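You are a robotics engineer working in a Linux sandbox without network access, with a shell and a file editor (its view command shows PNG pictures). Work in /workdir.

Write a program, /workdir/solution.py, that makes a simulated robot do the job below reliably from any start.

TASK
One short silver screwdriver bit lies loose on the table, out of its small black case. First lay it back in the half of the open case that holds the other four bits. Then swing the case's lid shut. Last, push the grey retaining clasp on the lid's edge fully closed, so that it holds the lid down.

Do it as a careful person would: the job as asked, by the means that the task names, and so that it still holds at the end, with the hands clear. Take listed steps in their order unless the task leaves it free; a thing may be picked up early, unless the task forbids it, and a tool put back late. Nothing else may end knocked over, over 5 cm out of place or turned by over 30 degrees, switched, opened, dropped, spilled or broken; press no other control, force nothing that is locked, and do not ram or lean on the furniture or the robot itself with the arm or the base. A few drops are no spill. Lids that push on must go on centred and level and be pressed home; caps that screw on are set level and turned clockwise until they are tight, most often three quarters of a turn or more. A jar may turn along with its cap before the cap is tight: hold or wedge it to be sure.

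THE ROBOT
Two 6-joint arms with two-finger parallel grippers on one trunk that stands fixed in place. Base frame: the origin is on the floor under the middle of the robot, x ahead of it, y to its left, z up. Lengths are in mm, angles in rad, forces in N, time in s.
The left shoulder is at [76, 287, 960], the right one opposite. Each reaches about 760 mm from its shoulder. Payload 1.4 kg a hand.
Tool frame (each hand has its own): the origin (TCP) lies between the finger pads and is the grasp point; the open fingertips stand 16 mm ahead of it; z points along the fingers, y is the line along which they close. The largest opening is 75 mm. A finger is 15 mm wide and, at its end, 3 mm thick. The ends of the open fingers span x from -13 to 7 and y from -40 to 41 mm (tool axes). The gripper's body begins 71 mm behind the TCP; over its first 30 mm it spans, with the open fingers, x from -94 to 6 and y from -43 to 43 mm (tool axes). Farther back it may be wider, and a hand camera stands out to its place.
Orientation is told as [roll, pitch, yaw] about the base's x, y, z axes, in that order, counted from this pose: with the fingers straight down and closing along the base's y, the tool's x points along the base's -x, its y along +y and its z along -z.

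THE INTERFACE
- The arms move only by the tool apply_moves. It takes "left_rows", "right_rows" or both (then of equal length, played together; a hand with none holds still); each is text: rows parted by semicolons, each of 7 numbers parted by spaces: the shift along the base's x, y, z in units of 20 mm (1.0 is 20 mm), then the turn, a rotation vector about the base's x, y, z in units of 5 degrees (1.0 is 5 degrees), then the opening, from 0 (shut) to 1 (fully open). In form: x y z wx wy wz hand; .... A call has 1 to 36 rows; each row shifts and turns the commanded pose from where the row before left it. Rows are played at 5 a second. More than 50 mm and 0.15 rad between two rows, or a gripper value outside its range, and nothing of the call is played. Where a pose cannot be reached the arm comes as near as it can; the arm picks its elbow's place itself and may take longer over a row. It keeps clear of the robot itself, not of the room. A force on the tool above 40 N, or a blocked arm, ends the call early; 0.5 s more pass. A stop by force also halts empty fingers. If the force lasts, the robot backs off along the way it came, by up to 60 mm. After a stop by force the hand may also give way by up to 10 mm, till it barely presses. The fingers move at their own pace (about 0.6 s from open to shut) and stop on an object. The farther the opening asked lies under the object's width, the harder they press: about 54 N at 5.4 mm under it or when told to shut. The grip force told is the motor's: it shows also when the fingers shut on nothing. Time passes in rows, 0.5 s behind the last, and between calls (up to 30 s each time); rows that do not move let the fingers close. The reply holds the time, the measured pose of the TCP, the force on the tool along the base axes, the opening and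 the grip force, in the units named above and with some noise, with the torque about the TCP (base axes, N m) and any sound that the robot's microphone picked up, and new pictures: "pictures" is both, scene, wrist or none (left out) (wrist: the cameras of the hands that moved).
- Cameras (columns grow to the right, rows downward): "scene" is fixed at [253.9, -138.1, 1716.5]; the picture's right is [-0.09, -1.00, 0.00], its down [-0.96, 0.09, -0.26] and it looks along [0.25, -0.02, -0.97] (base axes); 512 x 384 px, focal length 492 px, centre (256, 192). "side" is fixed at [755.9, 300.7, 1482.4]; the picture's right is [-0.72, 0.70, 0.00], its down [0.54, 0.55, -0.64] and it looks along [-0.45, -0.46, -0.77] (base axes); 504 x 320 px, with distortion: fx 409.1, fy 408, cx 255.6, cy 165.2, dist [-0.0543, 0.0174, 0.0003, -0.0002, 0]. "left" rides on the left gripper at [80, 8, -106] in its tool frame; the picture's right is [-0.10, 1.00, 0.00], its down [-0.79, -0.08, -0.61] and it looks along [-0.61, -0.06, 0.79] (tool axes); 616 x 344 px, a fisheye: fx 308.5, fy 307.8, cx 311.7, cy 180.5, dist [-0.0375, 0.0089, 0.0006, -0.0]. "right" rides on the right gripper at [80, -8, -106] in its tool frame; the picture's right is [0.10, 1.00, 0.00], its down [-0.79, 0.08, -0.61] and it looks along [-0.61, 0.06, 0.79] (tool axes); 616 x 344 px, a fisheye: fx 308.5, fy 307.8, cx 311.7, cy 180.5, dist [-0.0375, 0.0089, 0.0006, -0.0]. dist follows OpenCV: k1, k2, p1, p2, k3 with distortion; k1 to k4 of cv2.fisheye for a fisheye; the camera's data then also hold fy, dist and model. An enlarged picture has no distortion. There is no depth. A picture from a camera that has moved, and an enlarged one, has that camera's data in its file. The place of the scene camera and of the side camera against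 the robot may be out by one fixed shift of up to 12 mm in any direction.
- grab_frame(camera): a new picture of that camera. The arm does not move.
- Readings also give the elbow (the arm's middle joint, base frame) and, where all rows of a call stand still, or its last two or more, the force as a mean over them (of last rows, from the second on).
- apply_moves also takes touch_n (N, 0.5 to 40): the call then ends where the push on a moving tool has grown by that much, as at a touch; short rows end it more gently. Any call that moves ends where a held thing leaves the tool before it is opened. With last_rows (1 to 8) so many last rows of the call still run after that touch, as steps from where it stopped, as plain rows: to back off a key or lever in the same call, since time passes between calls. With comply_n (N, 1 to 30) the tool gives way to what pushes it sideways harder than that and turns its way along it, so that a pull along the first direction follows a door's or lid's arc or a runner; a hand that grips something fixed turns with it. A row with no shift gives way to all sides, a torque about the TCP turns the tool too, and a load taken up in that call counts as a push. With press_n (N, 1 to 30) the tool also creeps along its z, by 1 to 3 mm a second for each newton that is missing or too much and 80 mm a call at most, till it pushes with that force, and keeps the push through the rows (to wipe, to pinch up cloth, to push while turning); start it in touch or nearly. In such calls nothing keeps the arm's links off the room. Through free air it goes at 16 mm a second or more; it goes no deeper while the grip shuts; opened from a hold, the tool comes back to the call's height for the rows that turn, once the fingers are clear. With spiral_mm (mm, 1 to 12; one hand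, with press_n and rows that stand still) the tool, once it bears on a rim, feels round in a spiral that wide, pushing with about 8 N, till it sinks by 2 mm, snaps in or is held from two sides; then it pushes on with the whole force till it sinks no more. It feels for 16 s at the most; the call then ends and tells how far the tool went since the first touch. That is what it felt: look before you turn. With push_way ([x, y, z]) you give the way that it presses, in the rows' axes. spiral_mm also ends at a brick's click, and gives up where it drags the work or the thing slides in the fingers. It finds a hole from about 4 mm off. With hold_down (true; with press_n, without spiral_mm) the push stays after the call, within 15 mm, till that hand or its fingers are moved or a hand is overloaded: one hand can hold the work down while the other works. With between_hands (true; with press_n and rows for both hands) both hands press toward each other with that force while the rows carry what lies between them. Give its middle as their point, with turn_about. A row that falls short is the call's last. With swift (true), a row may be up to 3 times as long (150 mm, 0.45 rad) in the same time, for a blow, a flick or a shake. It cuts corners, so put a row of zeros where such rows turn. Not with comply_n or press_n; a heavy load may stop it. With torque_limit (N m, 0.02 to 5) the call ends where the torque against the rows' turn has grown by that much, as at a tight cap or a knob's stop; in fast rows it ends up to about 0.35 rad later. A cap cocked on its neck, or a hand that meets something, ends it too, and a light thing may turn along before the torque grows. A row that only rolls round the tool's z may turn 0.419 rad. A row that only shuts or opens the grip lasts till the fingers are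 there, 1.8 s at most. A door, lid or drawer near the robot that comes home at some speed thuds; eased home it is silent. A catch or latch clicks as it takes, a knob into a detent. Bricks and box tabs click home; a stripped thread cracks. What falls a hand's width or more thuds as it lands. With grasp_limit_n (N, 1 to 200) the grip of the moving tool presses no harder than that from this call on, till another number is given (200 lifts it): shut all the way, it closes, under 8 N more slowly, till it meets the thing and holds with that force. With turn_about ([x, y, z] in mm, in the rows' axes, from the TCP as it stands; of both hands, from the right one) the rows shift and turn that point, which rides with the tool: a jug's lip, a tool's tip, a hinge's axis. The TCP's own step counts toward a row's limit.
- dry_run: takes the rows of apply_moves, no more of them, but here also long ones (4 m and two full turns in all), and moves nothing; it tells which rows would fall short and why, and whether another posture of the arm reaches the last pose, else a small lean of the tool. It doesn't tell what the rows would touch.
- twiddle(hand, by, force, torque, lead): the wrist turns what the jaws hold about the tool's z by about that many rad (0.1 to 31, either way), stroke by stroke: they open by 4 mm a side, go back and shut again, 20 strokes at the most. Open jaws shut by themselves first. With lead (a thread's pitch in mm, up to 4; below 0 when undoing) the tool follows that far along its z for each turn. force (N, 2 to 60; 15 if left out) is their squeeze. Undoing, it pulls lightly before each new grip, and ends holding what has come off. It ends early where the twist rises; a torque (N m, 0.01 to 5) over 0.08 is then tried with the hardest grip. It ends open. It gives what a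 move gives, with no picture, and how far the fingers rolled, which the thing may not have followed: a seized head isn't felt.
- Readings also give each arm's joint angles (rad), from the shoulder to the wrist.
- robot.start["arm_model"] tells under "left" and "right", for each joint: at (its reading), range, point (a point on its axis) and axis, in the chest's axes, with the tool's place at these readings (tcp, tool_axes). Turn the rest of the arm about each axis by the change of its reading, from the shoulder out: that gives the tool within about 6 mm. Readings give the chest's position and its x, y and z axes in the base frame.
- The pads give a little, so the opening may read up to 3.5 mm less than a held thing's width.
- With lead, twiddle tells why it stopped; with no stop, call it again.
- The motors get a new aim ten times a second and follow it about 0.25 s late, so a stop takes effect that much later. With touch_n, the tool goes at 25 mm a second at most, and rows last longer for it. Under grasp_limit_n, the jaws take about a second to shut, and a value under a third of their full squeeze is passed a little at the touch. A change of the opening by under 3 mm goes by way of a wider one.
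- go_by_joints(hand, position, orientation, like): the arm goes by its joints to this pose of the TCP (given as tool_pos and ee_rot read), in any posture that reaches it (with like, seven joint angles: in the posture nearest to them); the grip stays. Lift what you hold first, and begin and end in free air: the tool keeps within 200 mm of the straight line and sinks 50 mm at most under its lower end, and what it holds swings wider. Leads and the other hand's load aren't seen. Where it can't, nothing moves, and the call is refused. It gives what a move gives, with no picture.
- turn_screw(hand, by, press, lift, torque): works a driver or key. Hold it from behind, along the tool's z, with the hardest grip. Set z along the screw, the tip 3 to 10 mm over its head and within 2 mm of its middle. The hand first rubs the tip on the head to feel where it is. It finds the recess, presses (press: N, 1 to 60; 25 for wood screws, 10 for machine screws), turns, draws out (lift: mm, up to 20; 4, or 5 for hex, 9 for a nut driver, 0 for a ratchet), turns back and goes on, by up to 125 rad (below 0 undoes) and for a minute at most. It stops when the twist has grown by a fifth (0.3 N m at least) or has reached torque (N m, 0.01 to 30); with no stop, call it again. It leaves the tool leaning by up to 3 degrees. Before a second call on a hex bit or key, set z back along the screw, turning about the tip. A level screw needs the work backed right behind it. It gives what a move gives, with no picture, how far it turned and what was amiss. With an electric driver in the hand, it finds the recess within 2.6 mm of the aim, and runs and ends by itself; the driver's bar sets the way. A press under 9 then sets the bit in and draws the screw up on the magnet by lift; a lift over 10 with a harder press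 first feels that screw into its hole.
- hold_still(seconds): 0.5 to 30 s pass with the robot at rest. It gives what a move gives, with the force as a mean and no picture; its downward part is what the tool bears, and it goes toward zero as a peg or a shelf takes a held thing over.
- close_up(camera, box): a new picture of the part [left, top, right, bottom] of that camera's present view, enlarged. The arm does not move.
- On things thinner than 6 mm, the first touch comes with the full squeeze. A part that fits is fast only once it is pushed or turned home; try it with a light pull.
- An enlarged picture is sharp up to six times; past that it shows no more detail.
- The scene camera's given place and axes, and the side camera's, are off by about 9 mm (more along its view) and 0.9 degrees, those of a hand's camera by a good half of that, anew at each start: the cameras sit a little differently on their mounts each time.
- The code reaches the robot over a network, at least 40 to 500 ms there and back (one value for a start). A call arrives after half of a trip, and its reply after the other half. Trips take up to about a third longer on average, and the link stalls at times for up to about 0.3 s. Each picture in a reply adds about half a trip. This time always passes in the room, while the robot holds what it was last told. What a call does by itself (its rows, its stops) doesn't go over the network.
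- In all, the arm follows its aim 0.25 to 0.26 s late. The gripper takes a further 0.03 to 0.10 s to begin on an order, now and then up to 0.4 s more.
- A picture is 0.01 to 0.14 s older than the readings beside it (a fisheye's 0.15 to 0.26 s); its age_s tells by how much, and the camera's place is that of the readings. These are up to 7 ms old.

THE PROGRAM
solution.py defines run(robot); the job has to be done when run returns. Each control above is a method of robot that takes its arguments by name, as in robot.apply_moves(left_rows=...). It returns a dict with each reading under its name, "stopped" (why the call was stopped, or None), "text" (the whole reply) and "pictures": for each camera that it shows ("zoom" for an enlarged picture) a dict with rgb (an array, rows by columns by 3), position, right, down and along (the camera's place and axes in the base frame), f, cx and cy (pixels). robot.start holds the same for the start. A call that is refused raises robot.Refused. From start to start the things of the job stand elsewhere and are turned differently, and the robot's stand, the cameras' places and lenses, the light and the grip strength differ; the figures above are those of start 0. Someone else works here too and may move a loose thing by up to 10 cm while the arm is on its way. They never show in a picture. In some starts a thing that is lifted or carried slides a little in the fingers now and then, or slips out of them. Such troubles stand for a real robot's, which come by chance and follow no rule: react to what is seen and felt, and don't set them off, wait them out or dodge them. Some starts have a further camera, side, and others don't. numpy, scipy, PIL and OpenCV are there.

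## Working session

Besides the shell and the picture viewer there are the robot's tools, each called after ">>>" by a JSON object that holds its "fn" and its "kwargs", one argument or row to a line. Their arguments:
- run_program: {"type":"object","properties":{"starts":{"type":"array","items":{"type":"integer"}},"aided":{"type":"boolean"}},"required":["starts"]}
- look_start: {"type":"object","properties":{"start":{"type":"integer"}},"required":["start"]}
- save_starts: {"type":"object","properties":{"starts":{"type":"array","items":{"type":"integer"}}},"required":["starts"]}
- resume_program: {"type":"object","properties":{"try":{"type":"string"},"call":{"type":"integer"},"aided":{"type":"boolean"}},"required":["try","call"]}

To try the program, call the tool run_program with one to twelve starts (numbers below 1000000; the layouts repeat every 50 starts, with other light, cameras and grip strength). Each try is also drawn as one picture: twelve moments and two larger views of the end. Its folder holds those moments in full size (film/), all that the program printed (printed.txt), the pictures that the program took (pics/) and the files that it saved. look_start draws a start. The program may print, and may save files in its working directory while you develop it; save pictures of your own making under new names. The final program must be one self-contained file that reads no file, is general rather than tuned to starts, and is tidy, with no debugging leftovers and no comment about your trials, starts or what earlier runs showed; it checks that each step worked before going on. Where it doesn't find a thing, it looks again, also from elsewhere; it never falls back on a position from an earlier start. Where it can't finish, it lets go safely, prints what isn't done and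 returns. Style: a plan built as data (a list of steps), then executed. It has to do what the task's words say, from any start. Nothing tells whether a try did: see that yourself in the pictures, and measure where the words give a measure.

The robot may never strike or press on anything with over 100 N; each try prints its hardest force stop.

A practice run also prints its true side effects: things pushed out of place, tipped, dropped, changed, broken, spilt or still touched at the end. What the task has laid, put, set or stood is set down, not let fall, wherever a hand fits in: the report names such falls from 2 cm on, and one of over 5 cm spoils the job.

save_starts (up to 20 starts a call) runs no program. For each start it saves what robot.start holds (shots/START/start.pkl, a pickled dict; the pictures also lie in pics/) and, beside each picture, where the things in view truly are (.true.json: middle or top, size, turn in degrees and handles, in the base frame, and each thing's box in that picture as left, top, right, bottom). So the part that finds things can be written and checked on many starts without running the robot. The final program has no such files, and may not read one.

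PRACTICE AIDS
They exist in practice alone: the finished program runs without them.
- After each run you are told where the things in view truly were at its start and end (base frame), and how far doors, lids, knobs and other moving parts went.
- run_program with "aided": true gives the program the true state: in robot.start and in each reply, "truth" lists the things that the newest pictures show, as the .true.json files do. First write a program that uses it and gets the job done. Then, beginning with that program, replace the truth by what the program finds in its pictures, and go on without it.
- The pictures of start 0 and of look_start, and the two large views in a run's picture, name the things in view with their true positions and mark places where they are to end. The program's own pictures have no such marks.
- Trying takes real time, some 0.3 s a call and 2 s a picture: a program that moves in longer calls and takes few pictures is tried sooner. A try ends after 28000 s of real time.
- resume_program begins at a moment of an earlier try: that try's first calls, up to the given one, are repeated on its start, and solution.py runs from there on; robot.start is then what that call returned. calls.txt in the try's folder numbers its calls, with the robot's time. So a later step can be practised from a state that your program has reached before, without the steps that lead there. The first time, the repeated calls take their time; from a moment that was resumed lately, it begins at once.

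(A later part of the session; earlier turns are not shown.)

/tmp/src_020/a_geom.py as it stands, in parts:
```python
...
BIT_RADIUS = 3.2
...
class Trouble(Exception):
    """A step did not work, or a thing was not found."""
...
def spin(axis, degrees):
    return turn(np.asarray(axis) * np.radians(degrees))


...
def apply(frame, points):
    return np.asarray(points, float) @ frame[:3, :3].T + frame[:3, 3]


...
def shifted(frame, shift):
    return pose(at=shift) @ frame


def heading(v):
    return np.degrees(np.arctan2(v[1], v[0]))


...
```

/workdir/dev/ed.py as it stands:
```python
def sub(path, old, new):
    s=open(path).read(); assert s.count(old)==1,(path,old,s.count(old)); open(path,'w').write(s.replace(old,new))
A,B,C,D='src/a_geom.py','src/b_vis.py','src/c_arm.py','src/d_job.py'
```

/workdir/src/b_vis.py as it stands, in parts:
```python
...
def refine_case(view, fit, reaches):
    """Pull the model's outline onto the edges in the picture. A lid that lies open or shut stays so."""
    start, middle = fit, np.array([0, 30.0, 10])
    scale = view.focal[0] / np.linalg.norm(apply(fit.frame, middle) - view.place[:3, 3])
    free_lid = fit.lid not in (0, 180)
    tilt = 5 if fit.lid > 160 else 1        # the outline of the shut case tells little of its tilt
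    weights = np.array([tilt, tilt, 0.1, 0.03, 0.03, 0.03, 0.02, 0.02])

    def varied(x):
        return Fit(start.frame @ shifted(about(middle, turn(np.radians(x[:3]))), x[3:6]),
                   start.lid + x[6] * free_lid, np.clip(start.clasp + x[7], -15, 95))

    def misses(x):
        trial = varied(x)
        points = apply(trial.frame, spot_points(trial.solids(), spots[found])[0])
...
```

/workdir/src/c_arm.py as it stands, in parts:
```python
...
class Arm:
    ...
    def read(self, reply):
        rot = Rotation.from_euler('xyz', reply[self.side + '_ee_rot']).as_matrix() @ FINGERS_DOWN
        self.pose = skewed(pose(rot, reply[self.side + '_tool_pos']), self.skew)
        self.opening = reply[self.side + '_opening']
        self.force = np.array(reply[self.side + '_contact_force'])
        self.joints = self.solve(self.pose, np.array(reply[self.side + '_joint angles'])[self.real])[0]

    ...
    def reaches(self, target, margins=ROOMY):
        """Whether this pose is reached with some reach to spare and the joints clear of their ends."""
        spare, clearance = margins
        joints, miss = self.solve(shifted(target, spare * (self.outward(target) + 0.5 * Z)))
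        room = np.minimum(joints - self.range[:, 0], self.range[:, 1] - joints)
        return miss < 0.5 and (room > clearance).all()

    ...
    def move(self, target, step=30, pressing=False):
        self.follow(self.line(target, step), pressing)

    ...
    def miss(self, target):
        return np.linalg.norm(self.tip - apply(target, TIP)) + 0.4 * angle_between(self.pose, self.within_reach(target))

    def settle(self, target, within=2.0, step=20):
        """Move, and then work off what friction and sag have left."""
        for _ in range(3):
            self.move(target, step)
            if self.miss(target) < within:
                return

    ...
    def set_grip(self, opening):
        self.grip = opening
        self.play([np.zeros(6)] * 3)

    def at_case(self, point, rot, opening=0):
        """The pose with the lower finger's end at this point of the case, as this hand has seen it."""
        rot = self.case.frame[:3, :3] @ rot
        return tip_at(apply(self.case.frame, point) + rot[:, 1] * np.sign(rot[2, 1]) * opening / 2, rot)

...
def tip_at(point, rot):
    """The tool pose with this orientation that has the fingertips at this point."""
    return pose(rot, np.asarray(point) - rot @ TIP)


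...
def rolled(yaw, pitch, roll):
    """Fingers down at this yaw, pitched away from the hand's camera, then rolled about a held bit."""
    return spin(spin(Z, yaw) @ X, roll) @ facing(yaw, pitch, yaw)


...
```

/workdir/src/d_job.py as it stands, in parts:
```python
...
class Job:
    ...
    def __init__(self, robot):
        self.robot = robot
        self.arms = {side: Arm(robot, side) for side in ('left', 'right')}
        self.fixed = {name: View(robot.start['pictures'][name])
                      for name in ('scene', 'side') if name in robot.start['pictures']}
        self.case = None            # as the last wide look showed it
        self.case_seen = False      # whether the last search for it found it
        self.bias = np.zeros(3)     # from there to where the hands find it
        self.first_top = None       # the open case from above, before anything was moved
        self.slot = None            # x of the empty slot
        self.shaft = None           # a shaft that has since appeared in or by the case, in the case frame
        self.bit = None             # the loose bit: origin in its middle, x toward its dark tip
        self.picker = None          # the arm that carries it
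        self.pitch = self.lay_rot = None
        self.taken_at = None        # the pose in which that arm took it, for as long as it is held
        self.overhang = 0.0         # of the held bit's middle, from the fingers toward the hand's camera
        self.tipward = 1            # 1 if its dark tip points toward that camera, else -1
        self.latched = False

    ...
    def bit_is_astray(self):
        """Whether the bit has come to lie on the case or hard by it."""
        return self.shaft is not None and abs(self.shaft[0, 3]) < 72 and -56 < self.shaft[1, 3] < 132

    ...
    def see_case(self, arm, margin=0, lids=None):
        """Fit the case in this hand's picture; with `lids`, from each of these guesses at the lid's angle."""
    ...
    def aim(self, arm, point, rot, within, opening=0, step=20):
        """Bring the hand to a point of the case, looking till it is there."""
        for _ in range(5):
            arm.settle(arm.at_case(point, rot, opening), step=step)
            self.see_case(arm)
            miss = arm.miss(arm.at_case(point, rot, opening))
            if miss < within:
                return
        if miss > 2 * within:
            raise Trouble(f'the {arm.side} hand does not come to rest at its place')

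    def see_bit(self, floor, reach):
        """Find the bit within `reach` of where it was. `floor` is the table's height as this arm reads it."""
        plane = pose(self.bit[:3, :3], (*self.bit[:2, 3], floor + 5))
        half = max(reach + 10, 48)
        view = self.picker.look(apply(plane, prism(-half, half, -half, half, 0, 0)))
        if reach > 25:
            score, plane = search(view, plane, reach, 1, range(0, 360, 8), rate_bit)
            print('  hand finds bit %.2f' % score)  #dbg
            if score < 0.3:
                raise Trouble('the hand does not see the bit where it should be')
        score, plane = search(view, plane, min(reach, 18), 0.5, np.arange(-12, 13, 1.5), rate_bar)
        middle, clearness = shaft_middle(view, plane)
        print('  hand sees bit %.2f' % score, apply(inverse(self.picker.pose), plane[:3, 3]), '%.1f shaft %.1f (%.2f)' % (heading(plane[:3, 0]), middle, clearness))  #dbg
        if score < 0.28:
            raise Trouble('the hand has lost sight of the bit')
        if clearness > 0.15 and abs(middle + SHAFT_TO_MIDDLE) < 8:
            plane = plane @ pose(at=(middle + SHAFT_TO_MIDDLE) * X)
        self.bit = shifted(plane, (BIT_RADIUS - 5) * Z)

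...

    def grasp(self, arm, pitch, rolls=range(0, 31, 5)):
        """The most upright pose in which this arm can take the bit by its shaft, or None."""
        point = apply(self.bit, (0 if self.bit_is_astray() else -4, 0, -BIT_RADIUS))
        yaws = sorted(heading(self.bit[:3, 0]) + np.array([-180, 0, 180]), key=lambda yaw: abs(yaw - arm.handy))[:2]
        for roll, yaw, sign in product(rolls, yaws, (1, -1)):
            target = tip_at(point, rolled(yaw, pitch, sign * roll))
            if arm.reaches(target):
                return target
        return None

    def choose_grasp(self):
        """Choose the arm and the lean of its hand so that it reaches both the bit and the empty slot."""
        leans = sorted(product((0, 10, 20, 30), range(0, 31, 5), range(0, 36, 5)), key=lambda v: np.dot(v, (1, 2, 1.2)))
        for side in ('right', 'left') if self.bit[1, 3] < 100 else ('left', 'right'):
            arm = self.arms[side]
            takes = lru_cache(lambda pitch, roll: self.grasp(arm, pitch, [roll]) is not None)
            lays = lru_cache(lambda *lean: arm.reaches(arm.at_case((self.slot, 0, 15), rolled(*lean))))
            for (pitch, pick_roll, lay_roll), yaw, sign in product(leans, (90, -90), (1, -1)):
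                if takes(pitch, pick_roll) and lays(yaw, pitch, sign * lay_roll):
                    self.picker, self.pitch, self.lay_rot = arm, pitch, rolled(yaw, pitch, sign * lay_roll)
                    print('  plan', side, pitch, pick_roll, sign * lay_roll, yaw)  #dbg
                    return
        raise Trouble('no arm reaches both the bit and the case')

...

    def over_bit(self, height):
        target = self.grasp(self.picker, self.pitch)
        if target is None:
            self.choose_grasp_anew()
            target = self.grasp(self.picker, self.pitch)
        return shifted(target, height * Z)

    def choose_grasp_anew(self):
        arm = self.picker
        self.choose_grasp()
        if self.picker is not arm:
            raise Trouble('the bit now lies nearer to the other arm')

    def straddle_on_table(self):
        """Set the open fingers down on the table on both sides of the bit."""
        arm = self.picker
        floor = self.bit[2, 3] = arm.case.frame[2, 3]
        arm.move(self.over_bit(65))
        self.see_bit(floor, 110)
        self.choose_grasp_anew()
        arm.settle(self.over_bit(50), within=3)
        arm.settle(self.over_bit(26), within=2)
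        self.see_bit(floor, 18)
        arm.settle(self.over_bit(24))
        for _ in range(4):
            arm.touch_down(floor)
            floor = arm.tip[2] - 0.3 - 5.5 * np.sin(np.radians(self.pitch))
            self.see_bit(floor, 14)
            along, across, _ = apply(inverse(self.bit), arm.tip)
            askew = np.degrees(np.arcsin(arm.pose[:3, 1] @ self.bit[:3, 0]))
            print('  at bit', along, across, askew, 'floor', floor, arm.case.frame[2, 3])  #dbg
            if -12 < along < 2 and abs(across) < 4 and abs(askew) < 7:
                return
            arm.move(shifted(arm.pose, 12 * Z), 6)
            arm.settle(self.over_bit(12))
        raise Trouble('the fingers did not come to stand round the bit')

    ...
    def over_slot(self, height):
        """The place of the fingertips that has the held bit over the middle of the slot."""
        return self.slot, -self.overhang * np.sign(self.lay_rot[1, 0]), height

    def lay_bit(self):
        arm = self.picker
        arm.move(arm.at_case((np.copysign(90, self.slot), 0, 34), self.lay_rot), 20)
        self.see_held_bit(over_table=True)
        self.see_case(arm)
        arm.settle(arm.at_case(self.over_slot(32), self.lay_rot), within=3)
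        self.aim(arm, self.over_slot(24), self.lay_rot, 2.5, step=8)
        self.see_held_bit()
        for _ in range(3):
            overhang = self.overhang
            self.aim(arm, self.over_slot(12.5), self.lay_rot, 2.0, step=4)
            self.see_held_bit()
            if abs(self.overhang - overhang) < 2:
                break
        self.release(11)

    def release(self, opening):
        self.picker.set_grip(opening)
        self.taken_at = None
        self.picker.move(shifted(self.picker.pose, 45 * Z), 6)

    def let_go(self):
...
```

View /workdir/m.png

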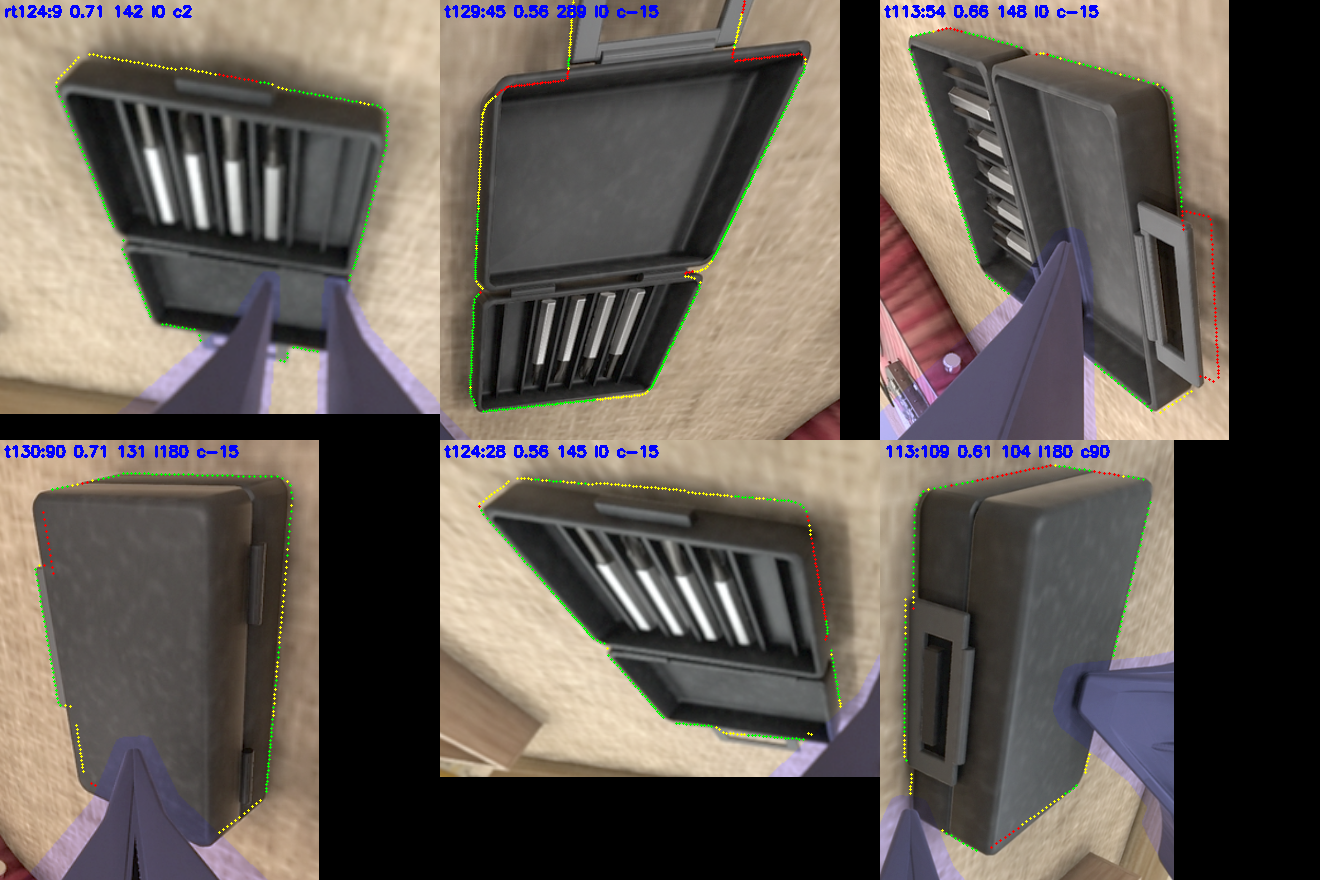

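```bash
cd /workdir && python3 - <<'EOF'
exec(open('dev/ed.py').read())
sub(B,"0.03, 0.03, 0.03, 0.02, 0.02])","0.03, 0.03, 0.03, 0.02, 0.15])")
sub(D,"        self.pitch = self.lay_rot = None\n","        self.pitch = None           # of its hand, and that hand's orientation against the bit and against the case\n        self.pick_rot = self.lay_rot = None\n")
sub(D,"            if score < 0.28:" [4:] ,"        if score < 0.24:")
sub(D,'''    def grasp(self, arm, pitch, rolls=range(0, 31, 5)):
        """The most upright pose in which this arm can take the bit by its shaft, or None."""
        point = apply(self.bit, (0 if self.bit_is_astray() else -4, 0, -BIT_RADIUS))
        yaws = sorted(heading(self.bit[:3, 0]) + np.array([-180, 0, 180]), key=lambda yaw: abs(yaw - arm.handy))[:2]
        for roll, yaw, sign in product(rolls, yaws, (1, -1)):
            target = tip_at(point, rolled(yaw, pitch, sign * roll))
            if arm.reaches(target):
                return target
        return None
''','''    def over_bit(self, height, rot=None):
        """The pose with the fingertips at this height over the bit's shaft."""
        point = 0 if self.bit_is_astray() else -4, 0, height - BIT_RADIUS
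        return self.bit @ tip_at(point, self.pick_rot if rot is None else rot)

    def grasp(self, arm, pitch, roll):
        """An orientation against the bit, with this lean, in which the arm can take it, or None."""
        yaws = sorted((0, 180), key=lambda yaw: abs(heading(self.bit[:3, :3] @ spin(Z, yaw - arm.handy) @ X)))
        rots = (rolled(yaw, pitch, sign * roll) for yaw, sign in product(yaws, (1, -1)))
        return next((rot for rot in rots if arm.reaches(self.over_bit(0, rot))), None)
''')
sub(D,'''            takes = lru_cache(lambda pitch, roll: self.grasp(arm, pitch, [roll]) is not None)
''','''            takes = lru_cache(lambda *lean: self.grasp(arm, *lean))
''')
sub(D,'''                if takes(pitch, pick_roll) and lays(yaw, pitch, sign * lay_roll):
                    self.picker, self.pitch, self.lay_rot = arm, pitch, rolled(yaw, pitch, sign * lay_roll)
''','''                if takes(pitch, pick_roll) is not None and lays(yaw, pitch, sign * lay_roll):
                    self.picker, self.pitch = arm, pitch
                    self.pick_rot, self.lay_rot = takes(pitch, pick_roll), rolled(yaw, pitch, sign * lay_roll)
''')
sub(D,'''    def over_bit(self, height):
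        target = self.grasp(self.picker, self.pitch)
        if target is None:
            self.choose_grasp_anew()
            target = self.grasp(self.picker, self.pitch)
        return shifted(target, height * Z)

    def choose_grasp_anew(self):
        arm = self.picker
        self.choose_grasp()
        if self.picker is not arm:
            raise Trouble('the bit now lies nearer to the other arm')

''','''    def hover(self, floor):
        """Come over the bit and find it from there; it may have been moved meanwhile."""
        arm = self.picker
        for _ in range(4):
            arm.move(self.over_bit(65))
            self.see_bit(floor, 110)
            if not arm.reaches(self.over_bit(0)):
                self.choose_grasp()
                if self.picker is not arm:
                    raise Trouble('the bit now lies nearer to the other arm')
            if arm.miss(self.over_bit(65)) < 30:
                return
        raise Trouble('the hand does not get a steady view of the bit')

''')
sub(D,'''        arm.move(self.over_bit(65))
        self.see_bit(floor, 110)
        self.choose_grasp_anew()
        arm.settle(self.over_bit(50), within=3)
        arm.settle(self.over_bit(26), within=2)
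''','''        self.hover(floor)
        arm.move(self.over_bit(50))
        arm.settle(self.over_bit(26), within=3)
''')
sub(D,'''        self.see_case(arm)
        arm.settle(arm.at_case(self.over_slot(32), self.lay_rot), within=3)
        self.aim(arm, self.over_slot(24), self.lay_rot, 2.5, step=8)
''','''        self.aim(arm, self.over_slot(34), self.lay_rot, 6)
        self.aim(arm, self.over_slot(24), self.lay_rot, 3, step=8)
''')
sub(D,"self.aim(arm, self.over_slot(12.5), self.lay_rot, 2.0, step=4)","self.aim(arm, self.over_slot(14), self.lay_rot, 2.5, step=4)")
sub(D,'''        self.picker.set_grip(opening)
        self.taken_at = None
        self.picker.move(shifted(self.picker.pose, 45 * Z), 6)
''','''        """Open the fingers, wider if they then still press on something, and lift them clear."""
        arm = self.picker
        arm.set_grip(opening)
        if arm.opening > opening + 2:
            arm.set_grip(arm.opening + 6)
        self.taken_at = None
        arm.move(shifted(arm.pose, 45 * Z), 6)
''')
EOF
./mk.sh && grep -n "0.24" src/d_job.py && cat dev/t18.py
```

```text
165:        if score < 0.24:
exec(open('/workdir/dev/t11.py').read().split("if __name__")[0])
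import time,io,contextlib
for n in range(int(sys.argv[1]),int(sys.argv[2])):
    st=pickle.load(open(f'shots/{n}/start.pkl','rb')); T=things(n); b=T['narrow slotted bit']; c=np.array(T['bit case_top']['top'])-[0,0,3]
    J=Job(Fake(st)); J.case=Fit(pose(at=c),0,0); J.slot=-30; J.bit=pose(spin(Z,b['yaw']),b['centre'])
    for a in J.arms.values(): a.case=J.case
    t=time.time(); o=io.StringIO()
    with contextlib.redirect_stdout(o):
      try:
        J.choose_grasp(); L,R=J.sides(); J.slant(R,90,50,[apply(lid_frame(140),(20,114,17)),(20,-48,5)]); J.slant(L,-90,50,[apply(lid_frame(a),(-23,113,11)) for a in range(0,136,15)],40); J.slant(L,-90,45,[(5,10,35),(5,30,70)]); J.slant(R,90,45,[(22,-30,5),(10,-75,55)])
      except Trouble as e: print('TROUBLE',e)
    print(n,c[:2],b['centre'][:2],b['yaw'],o.getvalue().replace('\n','').replace('slant',''),'%.1f'%(time.time()-t))
```

```bash
cd /workdir && (python3 dev/t18.py 0 25 > /tmp/a.txt &); python3 dev/t18.py 25 50 > /tmp/b.txt; sleep 5; cat /tmp/a.txt /tmp/b.txt | grep -c plan; cat /tmp/a.txt /tmp/b.txt | grep -i "trouble\|left [0-9]* [0-9]* " | cut -c1-140; rm -rf /tmp/src_021; cp -r src /tmp/src_021
```

```text
50
0 [550.   0.] [567.0, -169.0] -10.0   plan right 20 0 -10 90   right -15   left 10   left 15   right -15 0.7
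1 [500.  50.] [497.0, -23.0] -121.0   plan right 20 0 -5 90   right -5   left 0   left 0   right -5 0.4
2 [550.   0.] [471.0, -227.0] 137.0   plan right 10 0 -15 90   right -15   left 10   left 15   right -15 0.8
3 [500.  50.] [519.0, -207.0] -56.0   plan right 20 0 -5 90   right -5   left 0   left 0   right -5 0.3
4 [500.   0.] [518.0, -181.0] 147.0   plan right 10 0 -5 90   right 0   left 0   left 0   right 0 0.1
5 [500.  50.] [399.0, -45.0] -53.0   plan right 20 0 -5 90   right -5   left 0   left 0   right -5 0.3
6 [450.  50.] [330.0, -171.0] 178.0   plan right 10 0 -5 90   right 0   left 0   left 0   right 0 0.1
7 [450. -50.] [410.0, -292.0] -160.0   plan right 0 0 0 90   right 0   left 0   left 0   right 0 0.0
8 [500.   0.] [444.0, -60.0] -16.0   plan right 10 0 -5 90   right 0   left 0   left 0   right 0 0.1
9 [500.  50.] [524.0, -110.0] 23.0   plan right 20 0 -5 90   right -5   left 0   left 0   right -5 0.2
10 [550. -50.] [403.0, -123.0] -112.0   plan right 0 0 -15 90   right -15   left 10   left 15   right -15 0.3
11 [500.   0.] [423.0, -214.0] -95.0   plan right 10 0 -5 90   right 0   left 0   left 0   right 0 0.1
12 [550.   0.] [409.0, -113.0] 28.0   plan right 10 0 -15 90   right -15   left 10   left 15   right -15 0.9
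13 [500.  50.] [486.0, -42.0] -49.0   plan right 20 0 -5 90   right -5   left 0   left 0   right -5 0.4
14 [500.  50.] [353.0, -114.0] -147.0   plan right 20 0 -5 90   right -5   left 0   left 0   right -5 0.3
15 [450. -50.] [428.0, -325.0] -50.0   plan right 0 0 0 90   right 0   left 0   left 0   right 0 0.1
16 [450.   0.] [287.0, -63.0] -166.0   plan right 0 0 0 90   right 0   left 0   left 0   right 0 0.0
17 [450. -50.] [331.0, -110.0] -125.0   plan right 0 0 0 90   right 0   left 0   left 0   right 0 0.0
18 [450.  50.] [320.0, -51.0] 165.0   plan right 10 0 -5 90   right 0   left 0   left 0   right 0 0.1
19 [450.  50.] [309.0, -118.0] 71.0   plan right 10 0 -5 90   right 0   left 0   left 0   right 0 0.1
20 [450. -50.] [384.0, -191.0] 91.0   plan right 0 0 0 90   right 0   left 0   left 0   right 0 0.0
21 [450.  50.] [352.0, 12.0] 98.0   plan right 10 0 -5 90   right 0   left 0   left 0   right 0 0.1
22 [500. -50.] [444.0, -216.0] -40.0   plan right 0 0 -5 90   right 0   left 0   left 0   right 0 0.1
23 [550. -50.] [430.0, -175.0] -80.0   plan right 0 0 -15 90   right -15   left 10   left 15   right -15 0.3
24 [500.  50.] [454.0, -128.0] -45.0   plan right 20 0 -5 90   right -5   left 0   left 0   right -5 0.3
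25 [500.   0.] [403.0, -125.0] 14.0   plan right 10 0 -5 90   right 0   left 0   left 0   right 0 0.1
26 [550.   0.] [416.0, -121.0] -49.0   plan right 10 0 -15 90   right -15   left 10   left 15   right -15 0.4
27 [500.  50.] [332.0, -43.0] 166.0   plan right 20 0 -5 90   right -5   left 0   left 0   right -5 0.2
28 [550. -50.] [533.0, -184.0] -42.0   plan right 10 0 -10 90   right -15   left 10   left 15   right -15 0.5
29 [500.  50.] [382.0, 40.0] -155.0   plan right 20 0 -5 90   right -5   left 0   left 0   right -5 0.2
30 [450.   0.] [372.0, -164.0] 139.0   plan right 0 0 0 90   right 0   left 0   left 0   right 0 0.0
31 [500. -50.] [484.0, -243.0] -128.0   plan right 0 0 -5 90   right 0   left 0   left 0   right 0 0.0
32 [550.  50.] [426.0, -7.0] 77.0   plan right 20 0 -15 90   right -20   left 5   left 10   right -20 0.6
33 [500.   0.] [400.0, -166.0] 154.0   plan right 10 0 -5 90   right 0   left 0   left 0   right 0 0.1
34 [450.   0.] [365.0, -116.0] 123.0   plan right 0 0 0 90   right 0   left 0   left 0   right 0 0.0
35 [500.   0.] [470.0, -222.0] -32.0   plan right 10 0 -5 90   right 0   left 0   left 0   right 0 0.1
36 [500. -50.] [420.0, -208.0] 103.0   plan right 0 0 -5 90   right 0   left 0   left 0   right 0 0.0
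37 [500.   0.] [382.0, -117.0] -119.0   plan right 10 0 -5 90   right 0   left 0   left 0   right 0 0.1
38 [500.   0.] [520.0, -235.0] 59.0   plan right 10 0 -5 90   right 0   left 0   left 0   right 0 0.1
39 [500.  50.] [414.0, -162.0] 111.0   plan right 20 0 -5 90   right -5   left 0   left 0   right -5 0.2
40 [550.   0.] [472.0, -75.0] 115.0   plan right 10 0 -15 90   right -15   left 10   left 15   right -15 0.7
41 [500.   0.] [527.0, -146.0] 154.0   plan right 10 0 -5 90   right 0   left 0   left 0   right 0 0.1
42 [550.   0.] [485.0, -197.0] -101.0   plan right 10 0 -15 90   right -15   left 10   left 15   right -15 0.5
43 [500.   0.] [405.0, -20.0] -30.0   plan right 10 0 -5 90   right 0   left 0   left 0   right 0 0.2
44 [500. -50.] [419.0, -116.0] -59.0   plan right 0 0 -5 90   right 0   left 0   left 0   right 0 0.1
45 [500.   0.] [388.0, -133.0] 85.0   plan right 10 0 -5 90   right 0   left 0   left 0   right 0 0.1
46 [500.  50.] [400.0, -31.0] 116.0   plan right 20 0 -5 90   right -5   left 0   left 0   right -5 0.2
47 [500. -50.] [396.0, -174.0] -34.0   plan right 0 0 -5 90   right 0   left 0   left 0   right 0 0.0
48 [500.   0.] [470.0, -110.0] -166.0   plan right 10 0 -5 90   right 0   left 0   left 0   right 0 0.1
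49 [550.   0.] [569.0, -161.0] -159.0   plan right 20 0 -10 90   right -15   left 10   left 15   right -15 0.5
```

>>> {"fn": "run_program", "kwargs": {
  "starts": [132,133,134,135,136,137,138,139]
}}

```text
start 132: the program ran to its end; ended at 145 s after 68 calls; force stops 0; side effects: none; picture: runs/021_start132/film.png
truly, at the start (base frame, mm): narrow slotted bit middle [426.0, -7.0, 803.0], turned 77.0 degrees; bit case top [550.0, 50.0, 803.0], turned -90.0 degrees; bit case lid middle [550.0, 119.0, 805.0], turned to -0.0 degrees (shut 180.0, open 0.0); bit case clasp middle [550.0, 164.0, 815.0], turned to -0.0 degrees (shut 90.0, open 0.0); small cross-head bit middle [535.0, 50.0, 807.0], turned -90.0 degrees; wide slotted bit middle [550.0, 50.0, 807.0], turned -90.0 degrees; bit case middle [550.0, 48.0, 809.0], turned -90.0 degrees; large cross-head bit middle [565.0, 50.0, 807.0], turned -90.0 degrees; hex bit middle [580.0, 50.0, 807.0], turned -90.0 degrees
truly, at the end (base frame, mm): narrow slotted bit middle [445.0, 83.0, 803.0], turned 78.0 degrees; bit case top [550.0, 50.0, 803.0], turned -90.0 degrees; bit case lid middle [550.0, 119.0, 805.0], turned to -0.0 degrees (shut 180.0, open 0.0); bit case clasp middle [550.0, 164.0, 815.0], turned to -0.0 degrees (shut 90.0, open 0.0); sanding block middle [680.0, 510.0, 815.0], turned -10.0 degrees; small cross-head bit middle [535.0, 50.0, 807.0], turned -90.0 degrees; ash test board middle [740.0, 370.0, 821.0], turned 0.0 degrees; wide slotted bit middle [550.0, 50.0, 807.0], turned -90.0 degrees; bit case middle [550.0, 48.0, 809.0], turned -90.0 degrees; large cross-head bit middle [565.0, 50.0, 807.0], turned -90.0 degrees; hex bit middle [580.0, 50.0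, 807.0], turned -90.0 degrees; guitar tone knob middle [720.0, -233.0, 853.0], turned to 150.0 degrees (shut 0.0, open 300.0); guitar volume knob middle [748.0, -249.0, 853.0], turned to 0.0 degrees (shut 0.0, open 300.0); pickup selector switch middle [778.0, -263.0, 858.0], turned to -28.0 degrees (shut -28.0, open 28.0)
truly, parts that move: bit case lid turns from 180 (shut) to 0 (open) degrees: -0 at the start, -0 to -0 on the way, -0 at the end; bit case clasp turns from 90 (shut) to 0 (open) degrees: -0 at the start, -0 to -0 on the way, -0 at the end; guitar tone knob turns from 0 (shut) to 300 (open) degrees: 150 at the start, 150 to 150 on the way, 150 at the end; guitar volume knob turns from 0 (shut) to 300 (open) degrees: 0 at the start, 0 to 0 on the way, 0 at the end; pickup selector switch turns from -28 (shut) to 28 (open) degrees: -28 at the start, -28 to -28 on the way, -28 at the end
lay the bit in the case: the hand does not see the bit where it should be
lay the bit in the case: the hand has lost sight of the bit
lay the bit in the case: the hand does not see the bit where it should be
lay the bit in the case: the hand does not see the bit where it should be
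lay the bit in the case: the hand does not see the bit where it should be
lay the bit in the case: the hand does not see the bit where it should be
lay the bit in the case: the hand does not see the bit where it should be
Not done: lay the bit in the case; swing the lid shut; push the clasp closed

start 133: the program ran to its end; ended at 147 s after 90 calls; force stops 0; side effects: none; picture: runs/021_start133/film.png
truly, at the start (base frame, mm): narrow slotted bit middle [400.0, -166.0, 803.0], turned 154.0 degrees; bit case top [500.0, 0.0, 803.0], turned -90.0 degrees; bit case lid middle [500.0, 69.0, 805.0], turned to -0.0 degrees (shut 180.0, open 0.0); bit case clasp middle [500.0, 114.0, 815.0], turned to -0.0 degrees (shut 90.0, open 0.0); small cross-head bit middle [485.0, 0.0, 807.0], turned -90.0 degrees; wide slotted bit middle [500.0, 0.0, 807.0], turned -90.0 degrees; bit case middle [500.0, -2.0, 809.0], turned -90.0 degrees; large cross-head bit middle [515.0, 0.0, 807.0], turned -90.0 degrees; hex bit middle [530.0, 0.0, 807.0], turned -90.0 degrees
truly, at the end (base frame, mm): narrow slotted bit middle [467.0, 2.0, 807.0], turned -90.0 degrees; bit case top [500.0, 3.0, 803.0], turned -89.0 degrees; bit case lid middle [500.0, 3.0, 831.0], turned to 180.0 degrees (shut 180.0, open 0.0); bit case clasp middle [500.0, -32.0, 810.0], turned to 90.0 degrees (shut 90.0, open 0.0); sanding block middle [630.0, 460.0, 815.0], turned -10.0 degrees; ash test board middle [690.0, 320.0, 821.0], turned 0.0 degrees; guitar tone knob middle [670.0, -283.0, 853.0], turned to 150.0 degrees (shut 0.0, open 300.0); guitar volume knob middle [698.0, -299.0, 853.0], turned to 0.0 degrees (shut 0.0, open 300.0); pickup selector switch middle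 [728.0, -313.0, 858.0], turned to -28.0 degrees (shut -28.0, open 28.0); small cross-head bit middle [485.0, 3.0, 807.0], turned -89.0 degrees; wide slotted bit middle [500.0, 3.0, 807.0], turned -89.0 degrees; yellow felt pad middle [720.0, 540.0, 823.0], turned -90.0 degrees; bit case middle [500.0, 1.0, 809.0], turned -89.0 degrees; large cross-head bit middle [515.0, 3.0, 807.0], turned -89.0 degrees; hex bit middle [530.0, 3.0, 807.0], turned -89.0 degrees; large screwdriver middle [820.0, -518.0, 817.0], turned 24.0 degrees
truly, parts that move: bit case lid turns from 180 (shut) to 0 (open) degrees: -0 at the start, -0 to 180 on the way, 180 at the end; bit case clasp turns from 90 (shut) to 0 (open) degrees: -0 at the start, -0 to 90.1 on the way, 90 at the end; guitar tone knob turns from 0 (shut) to 300 (open) degrees: 150 at the start, 150 to 150 on the way, 150 at the end; guitar volume knob turns from 0 (shut) to 300 (open) degrees: 0 at the start, 0 to 0 on the way, 0 at the end; pickup selector switch turns from -28 (shut) to 28 (open) degrees: -28 at the start, -28 to -28 on the way, -28 at the end
! 62 None ['heard: thud']
Done: the bit is in the case, the lid is shut and the clasp is closed.

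start 134: the program ran to its end; ended at 194 s after 95 calls; force stops 0; side effects: none; picture: runs/021_start134/film.png
truly, at the start (base frame, mm): narrow slotted bit middle [365.0, -116.0, 803.0], turned 123.0 degrees; bit case top [450.0, 0.0, 803.0], turned -90.0 degrees; bit case lid middle [450.0, 69.0, 805.0], turned to -0.0 degrees (shut 180.0, open 0.0); bit case clasp middle [450.0, 114.0, 815.0], turned to -0.0 degrees (shut 90.0, open 0.0); small cross-head bit middle [435.0, 0.0, 807.0], turned -90.0 degrees; wide slotted bit middle [450.0, 0.0, 807.0], turned -90.0 degrees; bit case middle [450.0, -2.0, 809.0], turned -90.0 degrees; large cross-head bit middle [465.0, 0.0, 807.0], turned -90.0 degrees; hex bit middle [480.0, 0.0, 807.0], turned -90.0 degrees; ash test board middle [640.0, 320.0, 821.0], turned 0.0 degrees; guitar tone knob middle [620.0, -283.0, 853.0], turned to 150.0 degrees (shut 0.0, open 300.0); sanding block middle [580.0, 460.0, 815.0], turned -10.0 degrees
truly, at the end (base frame, mm): narrow slotted bit middle [421.0, 0.0, 807.0], turned 91.0 degrees; bit case top [450.0, 2.0, 803.0], turned -89.0 degrees; bit case lid middle [450.0, 2.0, 831.0], turned to 180.0 degrees (shut 180.0, open 0.0); bit case clasp middle [451.0, -33.0, 810.0], turned to 90.0 degrees (shut 90.0, open 0.0); sanding block middle [580.0, 460.0, 815.0], turned -10.0 degrees; ash test board middle [640.0, 320.0, 821.0], turned 0.0 degrees; guitar tone knob middle [620.0, -283.0, 853.0], turned to 150.0 degrees (shut 0.0, open 300.0); guitar volume knob middle [648.0, -299.0, 853.0], turned to 0.0 degrees (shut 0.0, open 300.0); pickup selector switch middle [678.0, -313.0, 858.0], turned to -28.0 degrees (shut -28.0, open 28.0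); yellow felt pad middle [670.0, 540.0, 823.0], turned -90.0 degrees; small cross-head bit middle [435.0, 2.0, 807.0], turned -89.0 degrees; wide slotted bit middle [450.0, 2.0, 807.0], turned -89.0 degrees; large cross-head bit middle [465.0, 2.0, 807.0], turned -89.0 degrees; bit case middle [450.0, 0.0, 809.0], turned -89.0 degrees; hex bit middle [480.0, 2.0, 807.0], turned -89.0 degrees; large screwdriver middle [770.0, -518.0, 817.0], turned 24.0 degrees
truly, parts that move: bit case lid turns from 180 (shut) to 0 (open) degrees: -0 at the start, -0 to 180 on the way, 180 at the end; bit case clasp turns from 90 (shut) to 0 (open) degrees: -0 at the start, -0 to 90.1 on the way, 90 at the end; guitar tone knob turns from 0 (shut) to 300 (open) degrees: 150 at the start, 150 to 150 on the way, 150 at the end; guitar volume knob turns from 0 (shut) to 300 (open) degrees: 0 at the start, 0 to 0 on the way, 0 at the end; pickup selector switch turns from -28 (shut) to 28 (open) degrees: -28 at the start, -28 to -28 on the way, -28 at the end
! 64 None ['heard: thud']
Done: the bit is in the case, the lid is shut and the clasp is closed.

start 135: the program ran to its end; ended at 173 s after 108 calls; force stops 0; side effects: none; picture: runs/021_start135/film.png
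truly, at the start (base frame, mm): narrow slotted bit middle [470.0, -222.0, 803.0], turned -32.0 degrees; bit case top [500.0, 0.0, 803.0], turned -90.0 degrees; bit case lid middle [500.0, 69.0, 805.0], turned to -0.0 degrees (shut 180.0, open 0.0); bit case clasp middle [500.0, 114.0, 815.0], turned to -0.0 degrees (shut 90.0, open 0.0); small cross-head bit middle [485.0, 0.0, 807.0], turned -90.0 degrees; wide slotted bit middle [500.0, 0.0, 807.0], turned -90.0 degrees; bit case middle [500.0, -2.0, 809.0], turned -90.0 degrees; large cross-head bit middle [515.0, 0.0, 807.0], turned -90.0 degrees; hex bit middle [530.0, 0.0, 807.0], turned -90.0 degrees
truly, at the end (base frame, mm): narrow slotted bit middle [472.0, 0.0, 807.0], turned 91.0 degrees; bit case top [500.0, 2.0, 803.0], turned -89.0 degrees; bit case lid middle [500.0, 2.0, 831.0], turned to 180.0 degrees (shut 180.0, open 0.0); bit case clasp middle [501.0, -32.0, 810.0], turned to 90.0 degrees (shut 90.0, open 0.0); sanding block middle [630.0, 460.0, 815.0], turned -10.0 degrees; ash test board middle [690.0, 320.0, 821.0], turned 0.0 degrees; guitar tone knob middle [670.0, -283.0, 853.0], turned to 150.0 degrees (shut 0.0, open 300.0); guitar volume knob middle [698.0, -299.0, 853.0], turned to 0.0 degrees (shut 0.0, open 300.0); pickup selector switch middle [727.0, -313.0, 858.0], turned to -28.0 degrees (shut -28.0, open 28.0); small cross-head bit middle [485.0, 2.0, 807.0], turned -89.0 degrees; wide slotted bit middle [500.0, 2.0, 807.0], turned -89.0 degrees; yellow felt pad middle [720.0, 540.0, 823.0], turned -90.0 degrees; bit case middle [500.0, 1.0, 809.0], turned -89.0 degrees; large cross-head bit middle [515.0, 3.0, 807.0], turned -89.0 degrees; hex bit middle [530.0, 3.0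, 807.0], turned -89.0 degrees; large screwdriver middle [820.0, -518.0, 817.0], turned 24.0 degrees
truly, parts that move: bit case lid turns from 180 (shut) to 0 (open) degrees: -0 at the start, -0 to 180 on the way, 180 at the end; bit case clasp turns from 90 (shut) to 0 (open) degrees: -0 at the start, -0 to 90 on the way, 90 at the end; guitar tone knob turns from 0 (shut) to 300 (open) degrees: 150 at the start, 150 to 150 on the way, 150 at the end; guitar volume knob turns from 0 (shut) to 300 (open) degrees: 0 at the start, 0 to 0 on the way, 0 at the end; pickup selector switch turns from -28 (shut) to 28 (open) degrees: -28 at the start, -28 to -28 on the way, -28 at the end
! 72 None ['heard: thud']
Done: the bit is in the case, the lid is shut and the clasp is closed.

start 136: the program ran to its end; ended at 164 s after 113 calls; force stops 0; side effects: none; picture: runs/021_start136/film.png
truly, at the start (base frame, mm): narrow slotted bit middle [420.0, -208.0, 803.0], turned 103.0 degrees; bit case top [500.0, -50.0, 803.0], turned -90.0 degrees; bit case lid middle [500.0, 19.0, 805.0], turned to -0.0 degrees (shut 180.0, open 0.0); bit case clasp middle [500.0, 64.0, 815.0], turned to -0.0 degrees (shut 90.0, open 0.0); small cross-head bit middle [485.0, -50.0, 807.0], turned -90.0 degrees; wide slotted bit middle [500.0, -50.0, 807.0], turned -90.0 degrees; bit case middle [500.0, -52.0, 809.0], turned -90.0 degrees; large cross-head bit middle [515.0, -50.0, 807.0], turned -90.0 degrees; hex bit middle [530.0, -50.0, 807.0], turned -90.0 degrees; guitar tone knob middle [670.0, -333.0, 853.0], turned to 150.0 degrees (shut 0.0, open 300.0); ash test board middle [690.0, 270.0, 821.0], turned 0.0 degrees
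truly, at the end (base frame, mm): narrow slotted bit middle [470.0, -50.0, 807.0], turned 92.0 degrees; bit case top [500.0, -50.0, 803.0], turned -89.0 degrees; bit case lid middle [500.0, -50.0, 831.0], turned to 180.0 degrees (shut 180.0, open 0.0); bit case clasp middle [500.0, -84.0, 810.0], turned to 90.0 degrees (shut 90.0, open 0.0); sanding block middle [630.0, 410.0, 815.0], turned -10.0 degrees; guitar tone knob middle [670.0, -333.0, 853.0], turned to 150.0 degrees (shut 0.0, open 300.0); guitar volume knob middle [698.0, -349.0, 853.0], turned to 0.0 degrees (shut 0.0, open 300.0); ash test board middle [690.0, 270.0, 821.0], turned 0.0 degrees; yellow felt pad middle [720.0, 490.0, 823.0], turned -90.0 degrees; small cross-head bit middle [485.0, -50.0, 807.0], turned -89.0 degrees; bit case middle [500.0, -51.0, 809.0], turned -89.0 degrees; wide slotted bit middle [500.0, -49.0, 807.0], turned -89.0 degrees; large cross-head bit middle [515.0, -49.0, 807.0], turned -89.0 degrees; hex bit middle [530.0, -49.0, 807.0], turned -89.0 degrees; white felt pad middle [800.0, 400.0, 823.0], turned -90.0 degrees
truly, parts that move: bit case lid turns from 180 (shut) to 0 (open) degrees: -0 at the start, -0 to 180 on the way, 180 at the end; bit case clasp turns from 90 (shut) to 0 (open) degrees: -0 at the start, -0 to 90.2 on the way, 90 at the end; guitar tone knob turns from 0 (shut) to 300 (open) degrees: 150 at the start, 150 to 150 on the way, 150 at the end; guitar volume knob turns from 0 (shut) to 300 (open) degrees: 0 at the start, 0 to 0 on the way, 0 at the end; pickup selector switch turns from -28 (shut) to 28 (open) degrees: -28 at the start, -28 to -28 on the way, -28 at the end; neck pickup slides from -3 (shut) to 2 (open) mm: -0 at the start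, -0 to -0 on the way, -0 at the end
! 74 None ['heard: thud']
Done: the bit is in the case, the lid is shut and the clasp is closed.

start 137: the program ran to its end; ended at 207 s after 105 calls; force stops 0; side effects: none; picture: runs/021_start137/film.png
truly, at the start (base frame, mm): narrow slotted bit middle [382.0, -117.0, 803.0], turned -119.0 degrees; bit case top [500.0, 0.0, 803.0], turned -90.0 degrees; bit case lid middle [500.0, 69.0, 805.0], turned to -0.0 degrees (shut 180.0, open 0.0); bit case clasp middle [500.0, 114.0, 815.0], turned to -0.0 degrees (shut 90.0, open 0.0); small cross-head bit middle [485.0, 0.0, 807.0], turned -90.0 degrees; wide slotted bit middle [500.0, 0.0, 807.0], turned -90.0 degrees; bit case middle [500.0, -2.0, 809.0], turned -90.0 degrees; large cross-head bit middle [515.0, 0.0, 807.0], turned -90.0 degrees; hex bit middle [530.0, 0.0, 807.0], turned -90.0 degrees; guitar tone knob middle [670.0, -283.0, 853.0], turned to 150.0 degrees (shut 0.0, open 300.0)
truly, at the end (base frame, mm): narrow slotted bit middle [470.0, 1.0, 807.0], turned -89.0 degrees; bit case top [500.0, 2.0, 803.0], turned -89.0 degrees; bit case lid middle [500.0, 2.0, 831.0], turned to 180.0 degrees (shut 180.0, open 0.0); bit case clasp middle [501.0, -33.0, 810.0], turned to 90.0 degrees (shut 90.0, open 0.0); sanding block middle [630.0, 460.0, 815.0], turned -10.0 degrees; ash test board middle [690.0, 320.0, 821.0], turned 0.0 degrees; guitar tone knob middle [670.0, -283.0, 853.0], turned to 150.0 degrees (shut 0.0, open 300.0); guitar volume knob middle [698.0, -299.0, 853.0], turned to 0.0 degrees (shut 0.0, open 300.0); pickup selector switch middle [727.0, -313.0, 858.0], turned to -28.0 degrees (shut -28.0,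 open 28.0); small cross-head bit middle [485.0, 2.0, 807.0], turned -89.0 degrees; yellow felt pad middle [720.0, 540.0, 823.0], turned -90.0 degrees; wide slotted bit middle [500.0, 2.0, 807.0], turned -89.0 degrees; bit case middle [500.0, 0.0, 809.0], turned -89.0 degrees; large cross-head bit middle [515.0, 2.0, 807.0], turned -89.0 degrees; hex bit middle [530.0, 3.0, 807.0], turned -89.0 degrees; large screwdriver middle [820.0, -518.0, 817.0], turned 24.0 degrees
truly, parts that move: bit case lid turns from 180 (shut) to 0 (open) degrees: -0 at the start, -0 to 180 on the way, 180 at the end; bit case clasp turns from 90 (shut) to 0 (open) degrees: -0 at the start, -0 to 90.2 on the way, 90 at the end; guitar tone knob turns from 0 (shut) to 300 (open) degrees: 150 at the start, 150 to 150 on the way, 150 at the end; guitar volume knob turns from 0 (shut) to 300 (open) degrees: 0 at the start, 0 to 0 on the way, 0 at the end; pickup selector switch turns from -28 (shut) to 28 (open) degrees: -28 at the start, -28 to -28 on the way, -28 at the end
lay the bit in the case: the hand has lost sight of the bit
Done: the bit is in the case, the lid is shut and the clasp is closed.

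start 138: the program ran to its end; ended at 212 s after 111 calls; force stops 0; side effects: none; picture: runs/021_start138/film.png
truly, at the start (base frame, mm): narrow slotted bit middle [520.0, -235.0, 803.0], turned 59.0 degrees; bit case top [500.0, 0.0, 803.0], turned -90.0 degrees; bit case lid middle [500.0, 69.0, 805.0], turned to -0.0 degrees (shut 180.0, open 0.0); bit case clasp middle [500.0, 114.0, 815.0], turned to -0.0 degrees (shut 90.0, open 0.0); small cross-head bit middle [485.0, 0.0, 807.0], turned -90.0 degrees; wide slotted bit middle [500.0, 0.0, 807.0], turned -90.0 degrees; bit case middle [500.0, -2.0, 809.0], turned -90.0 degrees; large cross-head bit middle [515.0, 0.0, 807.0], turned -90.0 degrees; hex bit middle [530.0, 0.0, 807.0], turned -90.0 degrees
truly, at the end (base frame, mm): narrow slotted bit middle [469.0, 1.0, 807.0], turned 90.0 degrees; bit case top [500.0, 2.0, 803.0], turned -90.0 degrees; bit case lid middle [500.0, 2.0, 831.0], turned to 180.0 degrees (shut 180.0, open 0.0); bit case clasp middle [500.0, -33.0, 810.0], turned to 90.0 degrees (shut 90.0, open 0.0); sanding block middle [630.0, 460.0, 815.0], turned -10.0 degrees; ash test board middle [690.0, 320.0, 821.0], turned 0.0 degrees; guitar tone knob middle [670.0, -283.0, 853.0], turned to 150.0 degrees (shut 0.0, open 300.0); guitar volume knob middle [698.0, -299.0, 853.0], turned to 0.0 degrees (shut 0.0, open 300.0); pickup selector switch middle [727.0, -313.0, 858.0], turned to -28.0 degrees (shut -28.0, open 28.0); small cross-head bit middle [485.0, 2.0, 807.0], turned -90.0 degrees; yellow felt pad middle [720.0, 540.0, 823.0], turned -90.0 degrees; wide slotted bit middle [500.0, 2.0, 807.0], turned -90.0 degrees; bit case middle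 [500.0, 0.0, 809.0], turned -90.0 degrees; large cross-head bit middle [515.0, 2.0, 807.0], turned -89.0 degrees; hex bit middle [530.0, 2.0, 807.0], turned -89.0 degrees; large screwdriver middle [820.0, -518.0, 817.0], turned 24.0 degrees
truly, parts that move: bit case lid turns from 180 (shut) to 0 (open) degrees: -0 at the start, -0 to 180 on the way, 180 at the end; bit case clasp turns from 90 (shut) to 0 (open) degrees: -0 at the start, -0 to 90.3 on the way, 90 at the end; guitar tone knob turns from 0 (shut) to 300 (open) degrees: 150 at the start, 150 to 150 on the way, 150 at the end; guitar volume knob turns from 0 (shut) to 300 (open) degrees: 0 at the start, 0 to 0 on the way, 0 at the end; pickup selector switch turns from -28 (shut) to 28 (open) degrees: -28 at the start, -28 to -28 on the way, -28 at the end
lay the bit in the case: the hand does not see the bit where it should be
! 80 None ['heard: thud']
Done: the bit is in the case, the lid is shut and the clasp is closed.

start 139: the program ran to its end; ended at 175 s after 108 calls; force stops 0; side effects: none; picture: runs/021_start139/film.png
truly, at the start (base frame, mm): narrow slotted bit middle [414.0, -162.0, 803.0], turned 111.0 degrees; bit case top [500.0, 50.0, 803.0], turned -90.0 degrees; bit case lid middle [500.0, 119.0, 805.0], turned to -0.0 degrees (shut 180.0, open 0.0); bit case clasp middle [500.0, 164.0, 815.0], turned to -0.0 degrees (shut 90.0, open 0.0); small cross-head bit middle [485.0, 50.0, 807.0], turned -90.0 degrees; wide slotted bit middle [500.0, 50.0, 807.0], turned -90.0 degrees; bit case middle [500.0, 48.0, 809.0], turned -90.0 degrees; large cross-head bit middle [515.0, 50.0, 807.0], turned -90.0 degrees; hex bit middle [530.0, 50.0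, 807.0], turned -90.0 degrees; ash test board middle [690.0, 370.0, 821.0], turned 0.0 degrees
truly, at the end (base frame, mm): narrow slotted bit middle [470.0, 50.0, 807.0], turned 90.0 degrees; bit case top [500.0, 52.0, 803.0], turned -89.0 degrees; bit case lid middle [500.0, 52.0, 831.0], turned to 180.0 degrees (shut 180.0, open 0.0); bit case clasp middle [501.0, 17.0, 810.0], turned to 90.0 degrees (shut 90.0, open 0.0); sanding block middle [630.0, 510.0, 815.0], turned -10.0 degrees; ash test board middle [690.0, 370.0, 821.0], turned 0.0 degrees; small cross-head bit middle [485.0, 52.0, 807.0], turned -89.0 degrees; wide slotted bit middle [500.0, 52.0, 807.0], turned -89.0 degrees; bit case middle [500.0, 50.0, 809.0], turned -89.0 degrees; large cross-head bit middle [515.0, 52.0, 807.0], turned -89.0 degrees; guitar tone knob middle [670.0, -233.0, 853.0], turned to 150.0 degrees (shut 0.0, open 300.0); hex bit middle [530.0, 52.0, 807.0], turned -89.0 degrees; guitar volume knob middle [698.0, -249.0, 853.0], turned to 0.0 degrees (shut 0.0, open 300.0); pickup selector switch middle [727.0, -263.0, 858.0], turned to -28.0 degrees (shut -28.0, open 28.0); yellow felt pad middle [720.0, 590.0, 823.0], turned -90.0 degrees; large screwdriver middle [820.0, -468.0, 817.0], turned 24.0 degrees
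truly, parts that move: bit case lid turns from 180 (shut) to 0 (open) degrees: -0 at the start, -0 to 180 on the way, 180 at the end; bit case clasp turns from 90 (shut) to 0 (open) degrees: -0 at the start, -0 to 90.1 on the way, 90 at the end; guitar tone knob turns from 0 (shut) to 300 (open) degrees: 150 at the start, 150 to 150 on the way, 150 at the end; guitar volume knob turns from 0 (shut) to 300 (open) degrees: 0 at the start, 0 to 0 on the way, 0 at the end; pickup selector switch turns from -28 (shut) to 28 (open) degrees: -28 at the start, -28 to -28 on the way, -28 at the end
lay the bit in the case: the right hand does not see the case where it should be
! 80 None ['heard: thud']
Done: the bit is in the case, the lid is shut and the clasp is closed.
```

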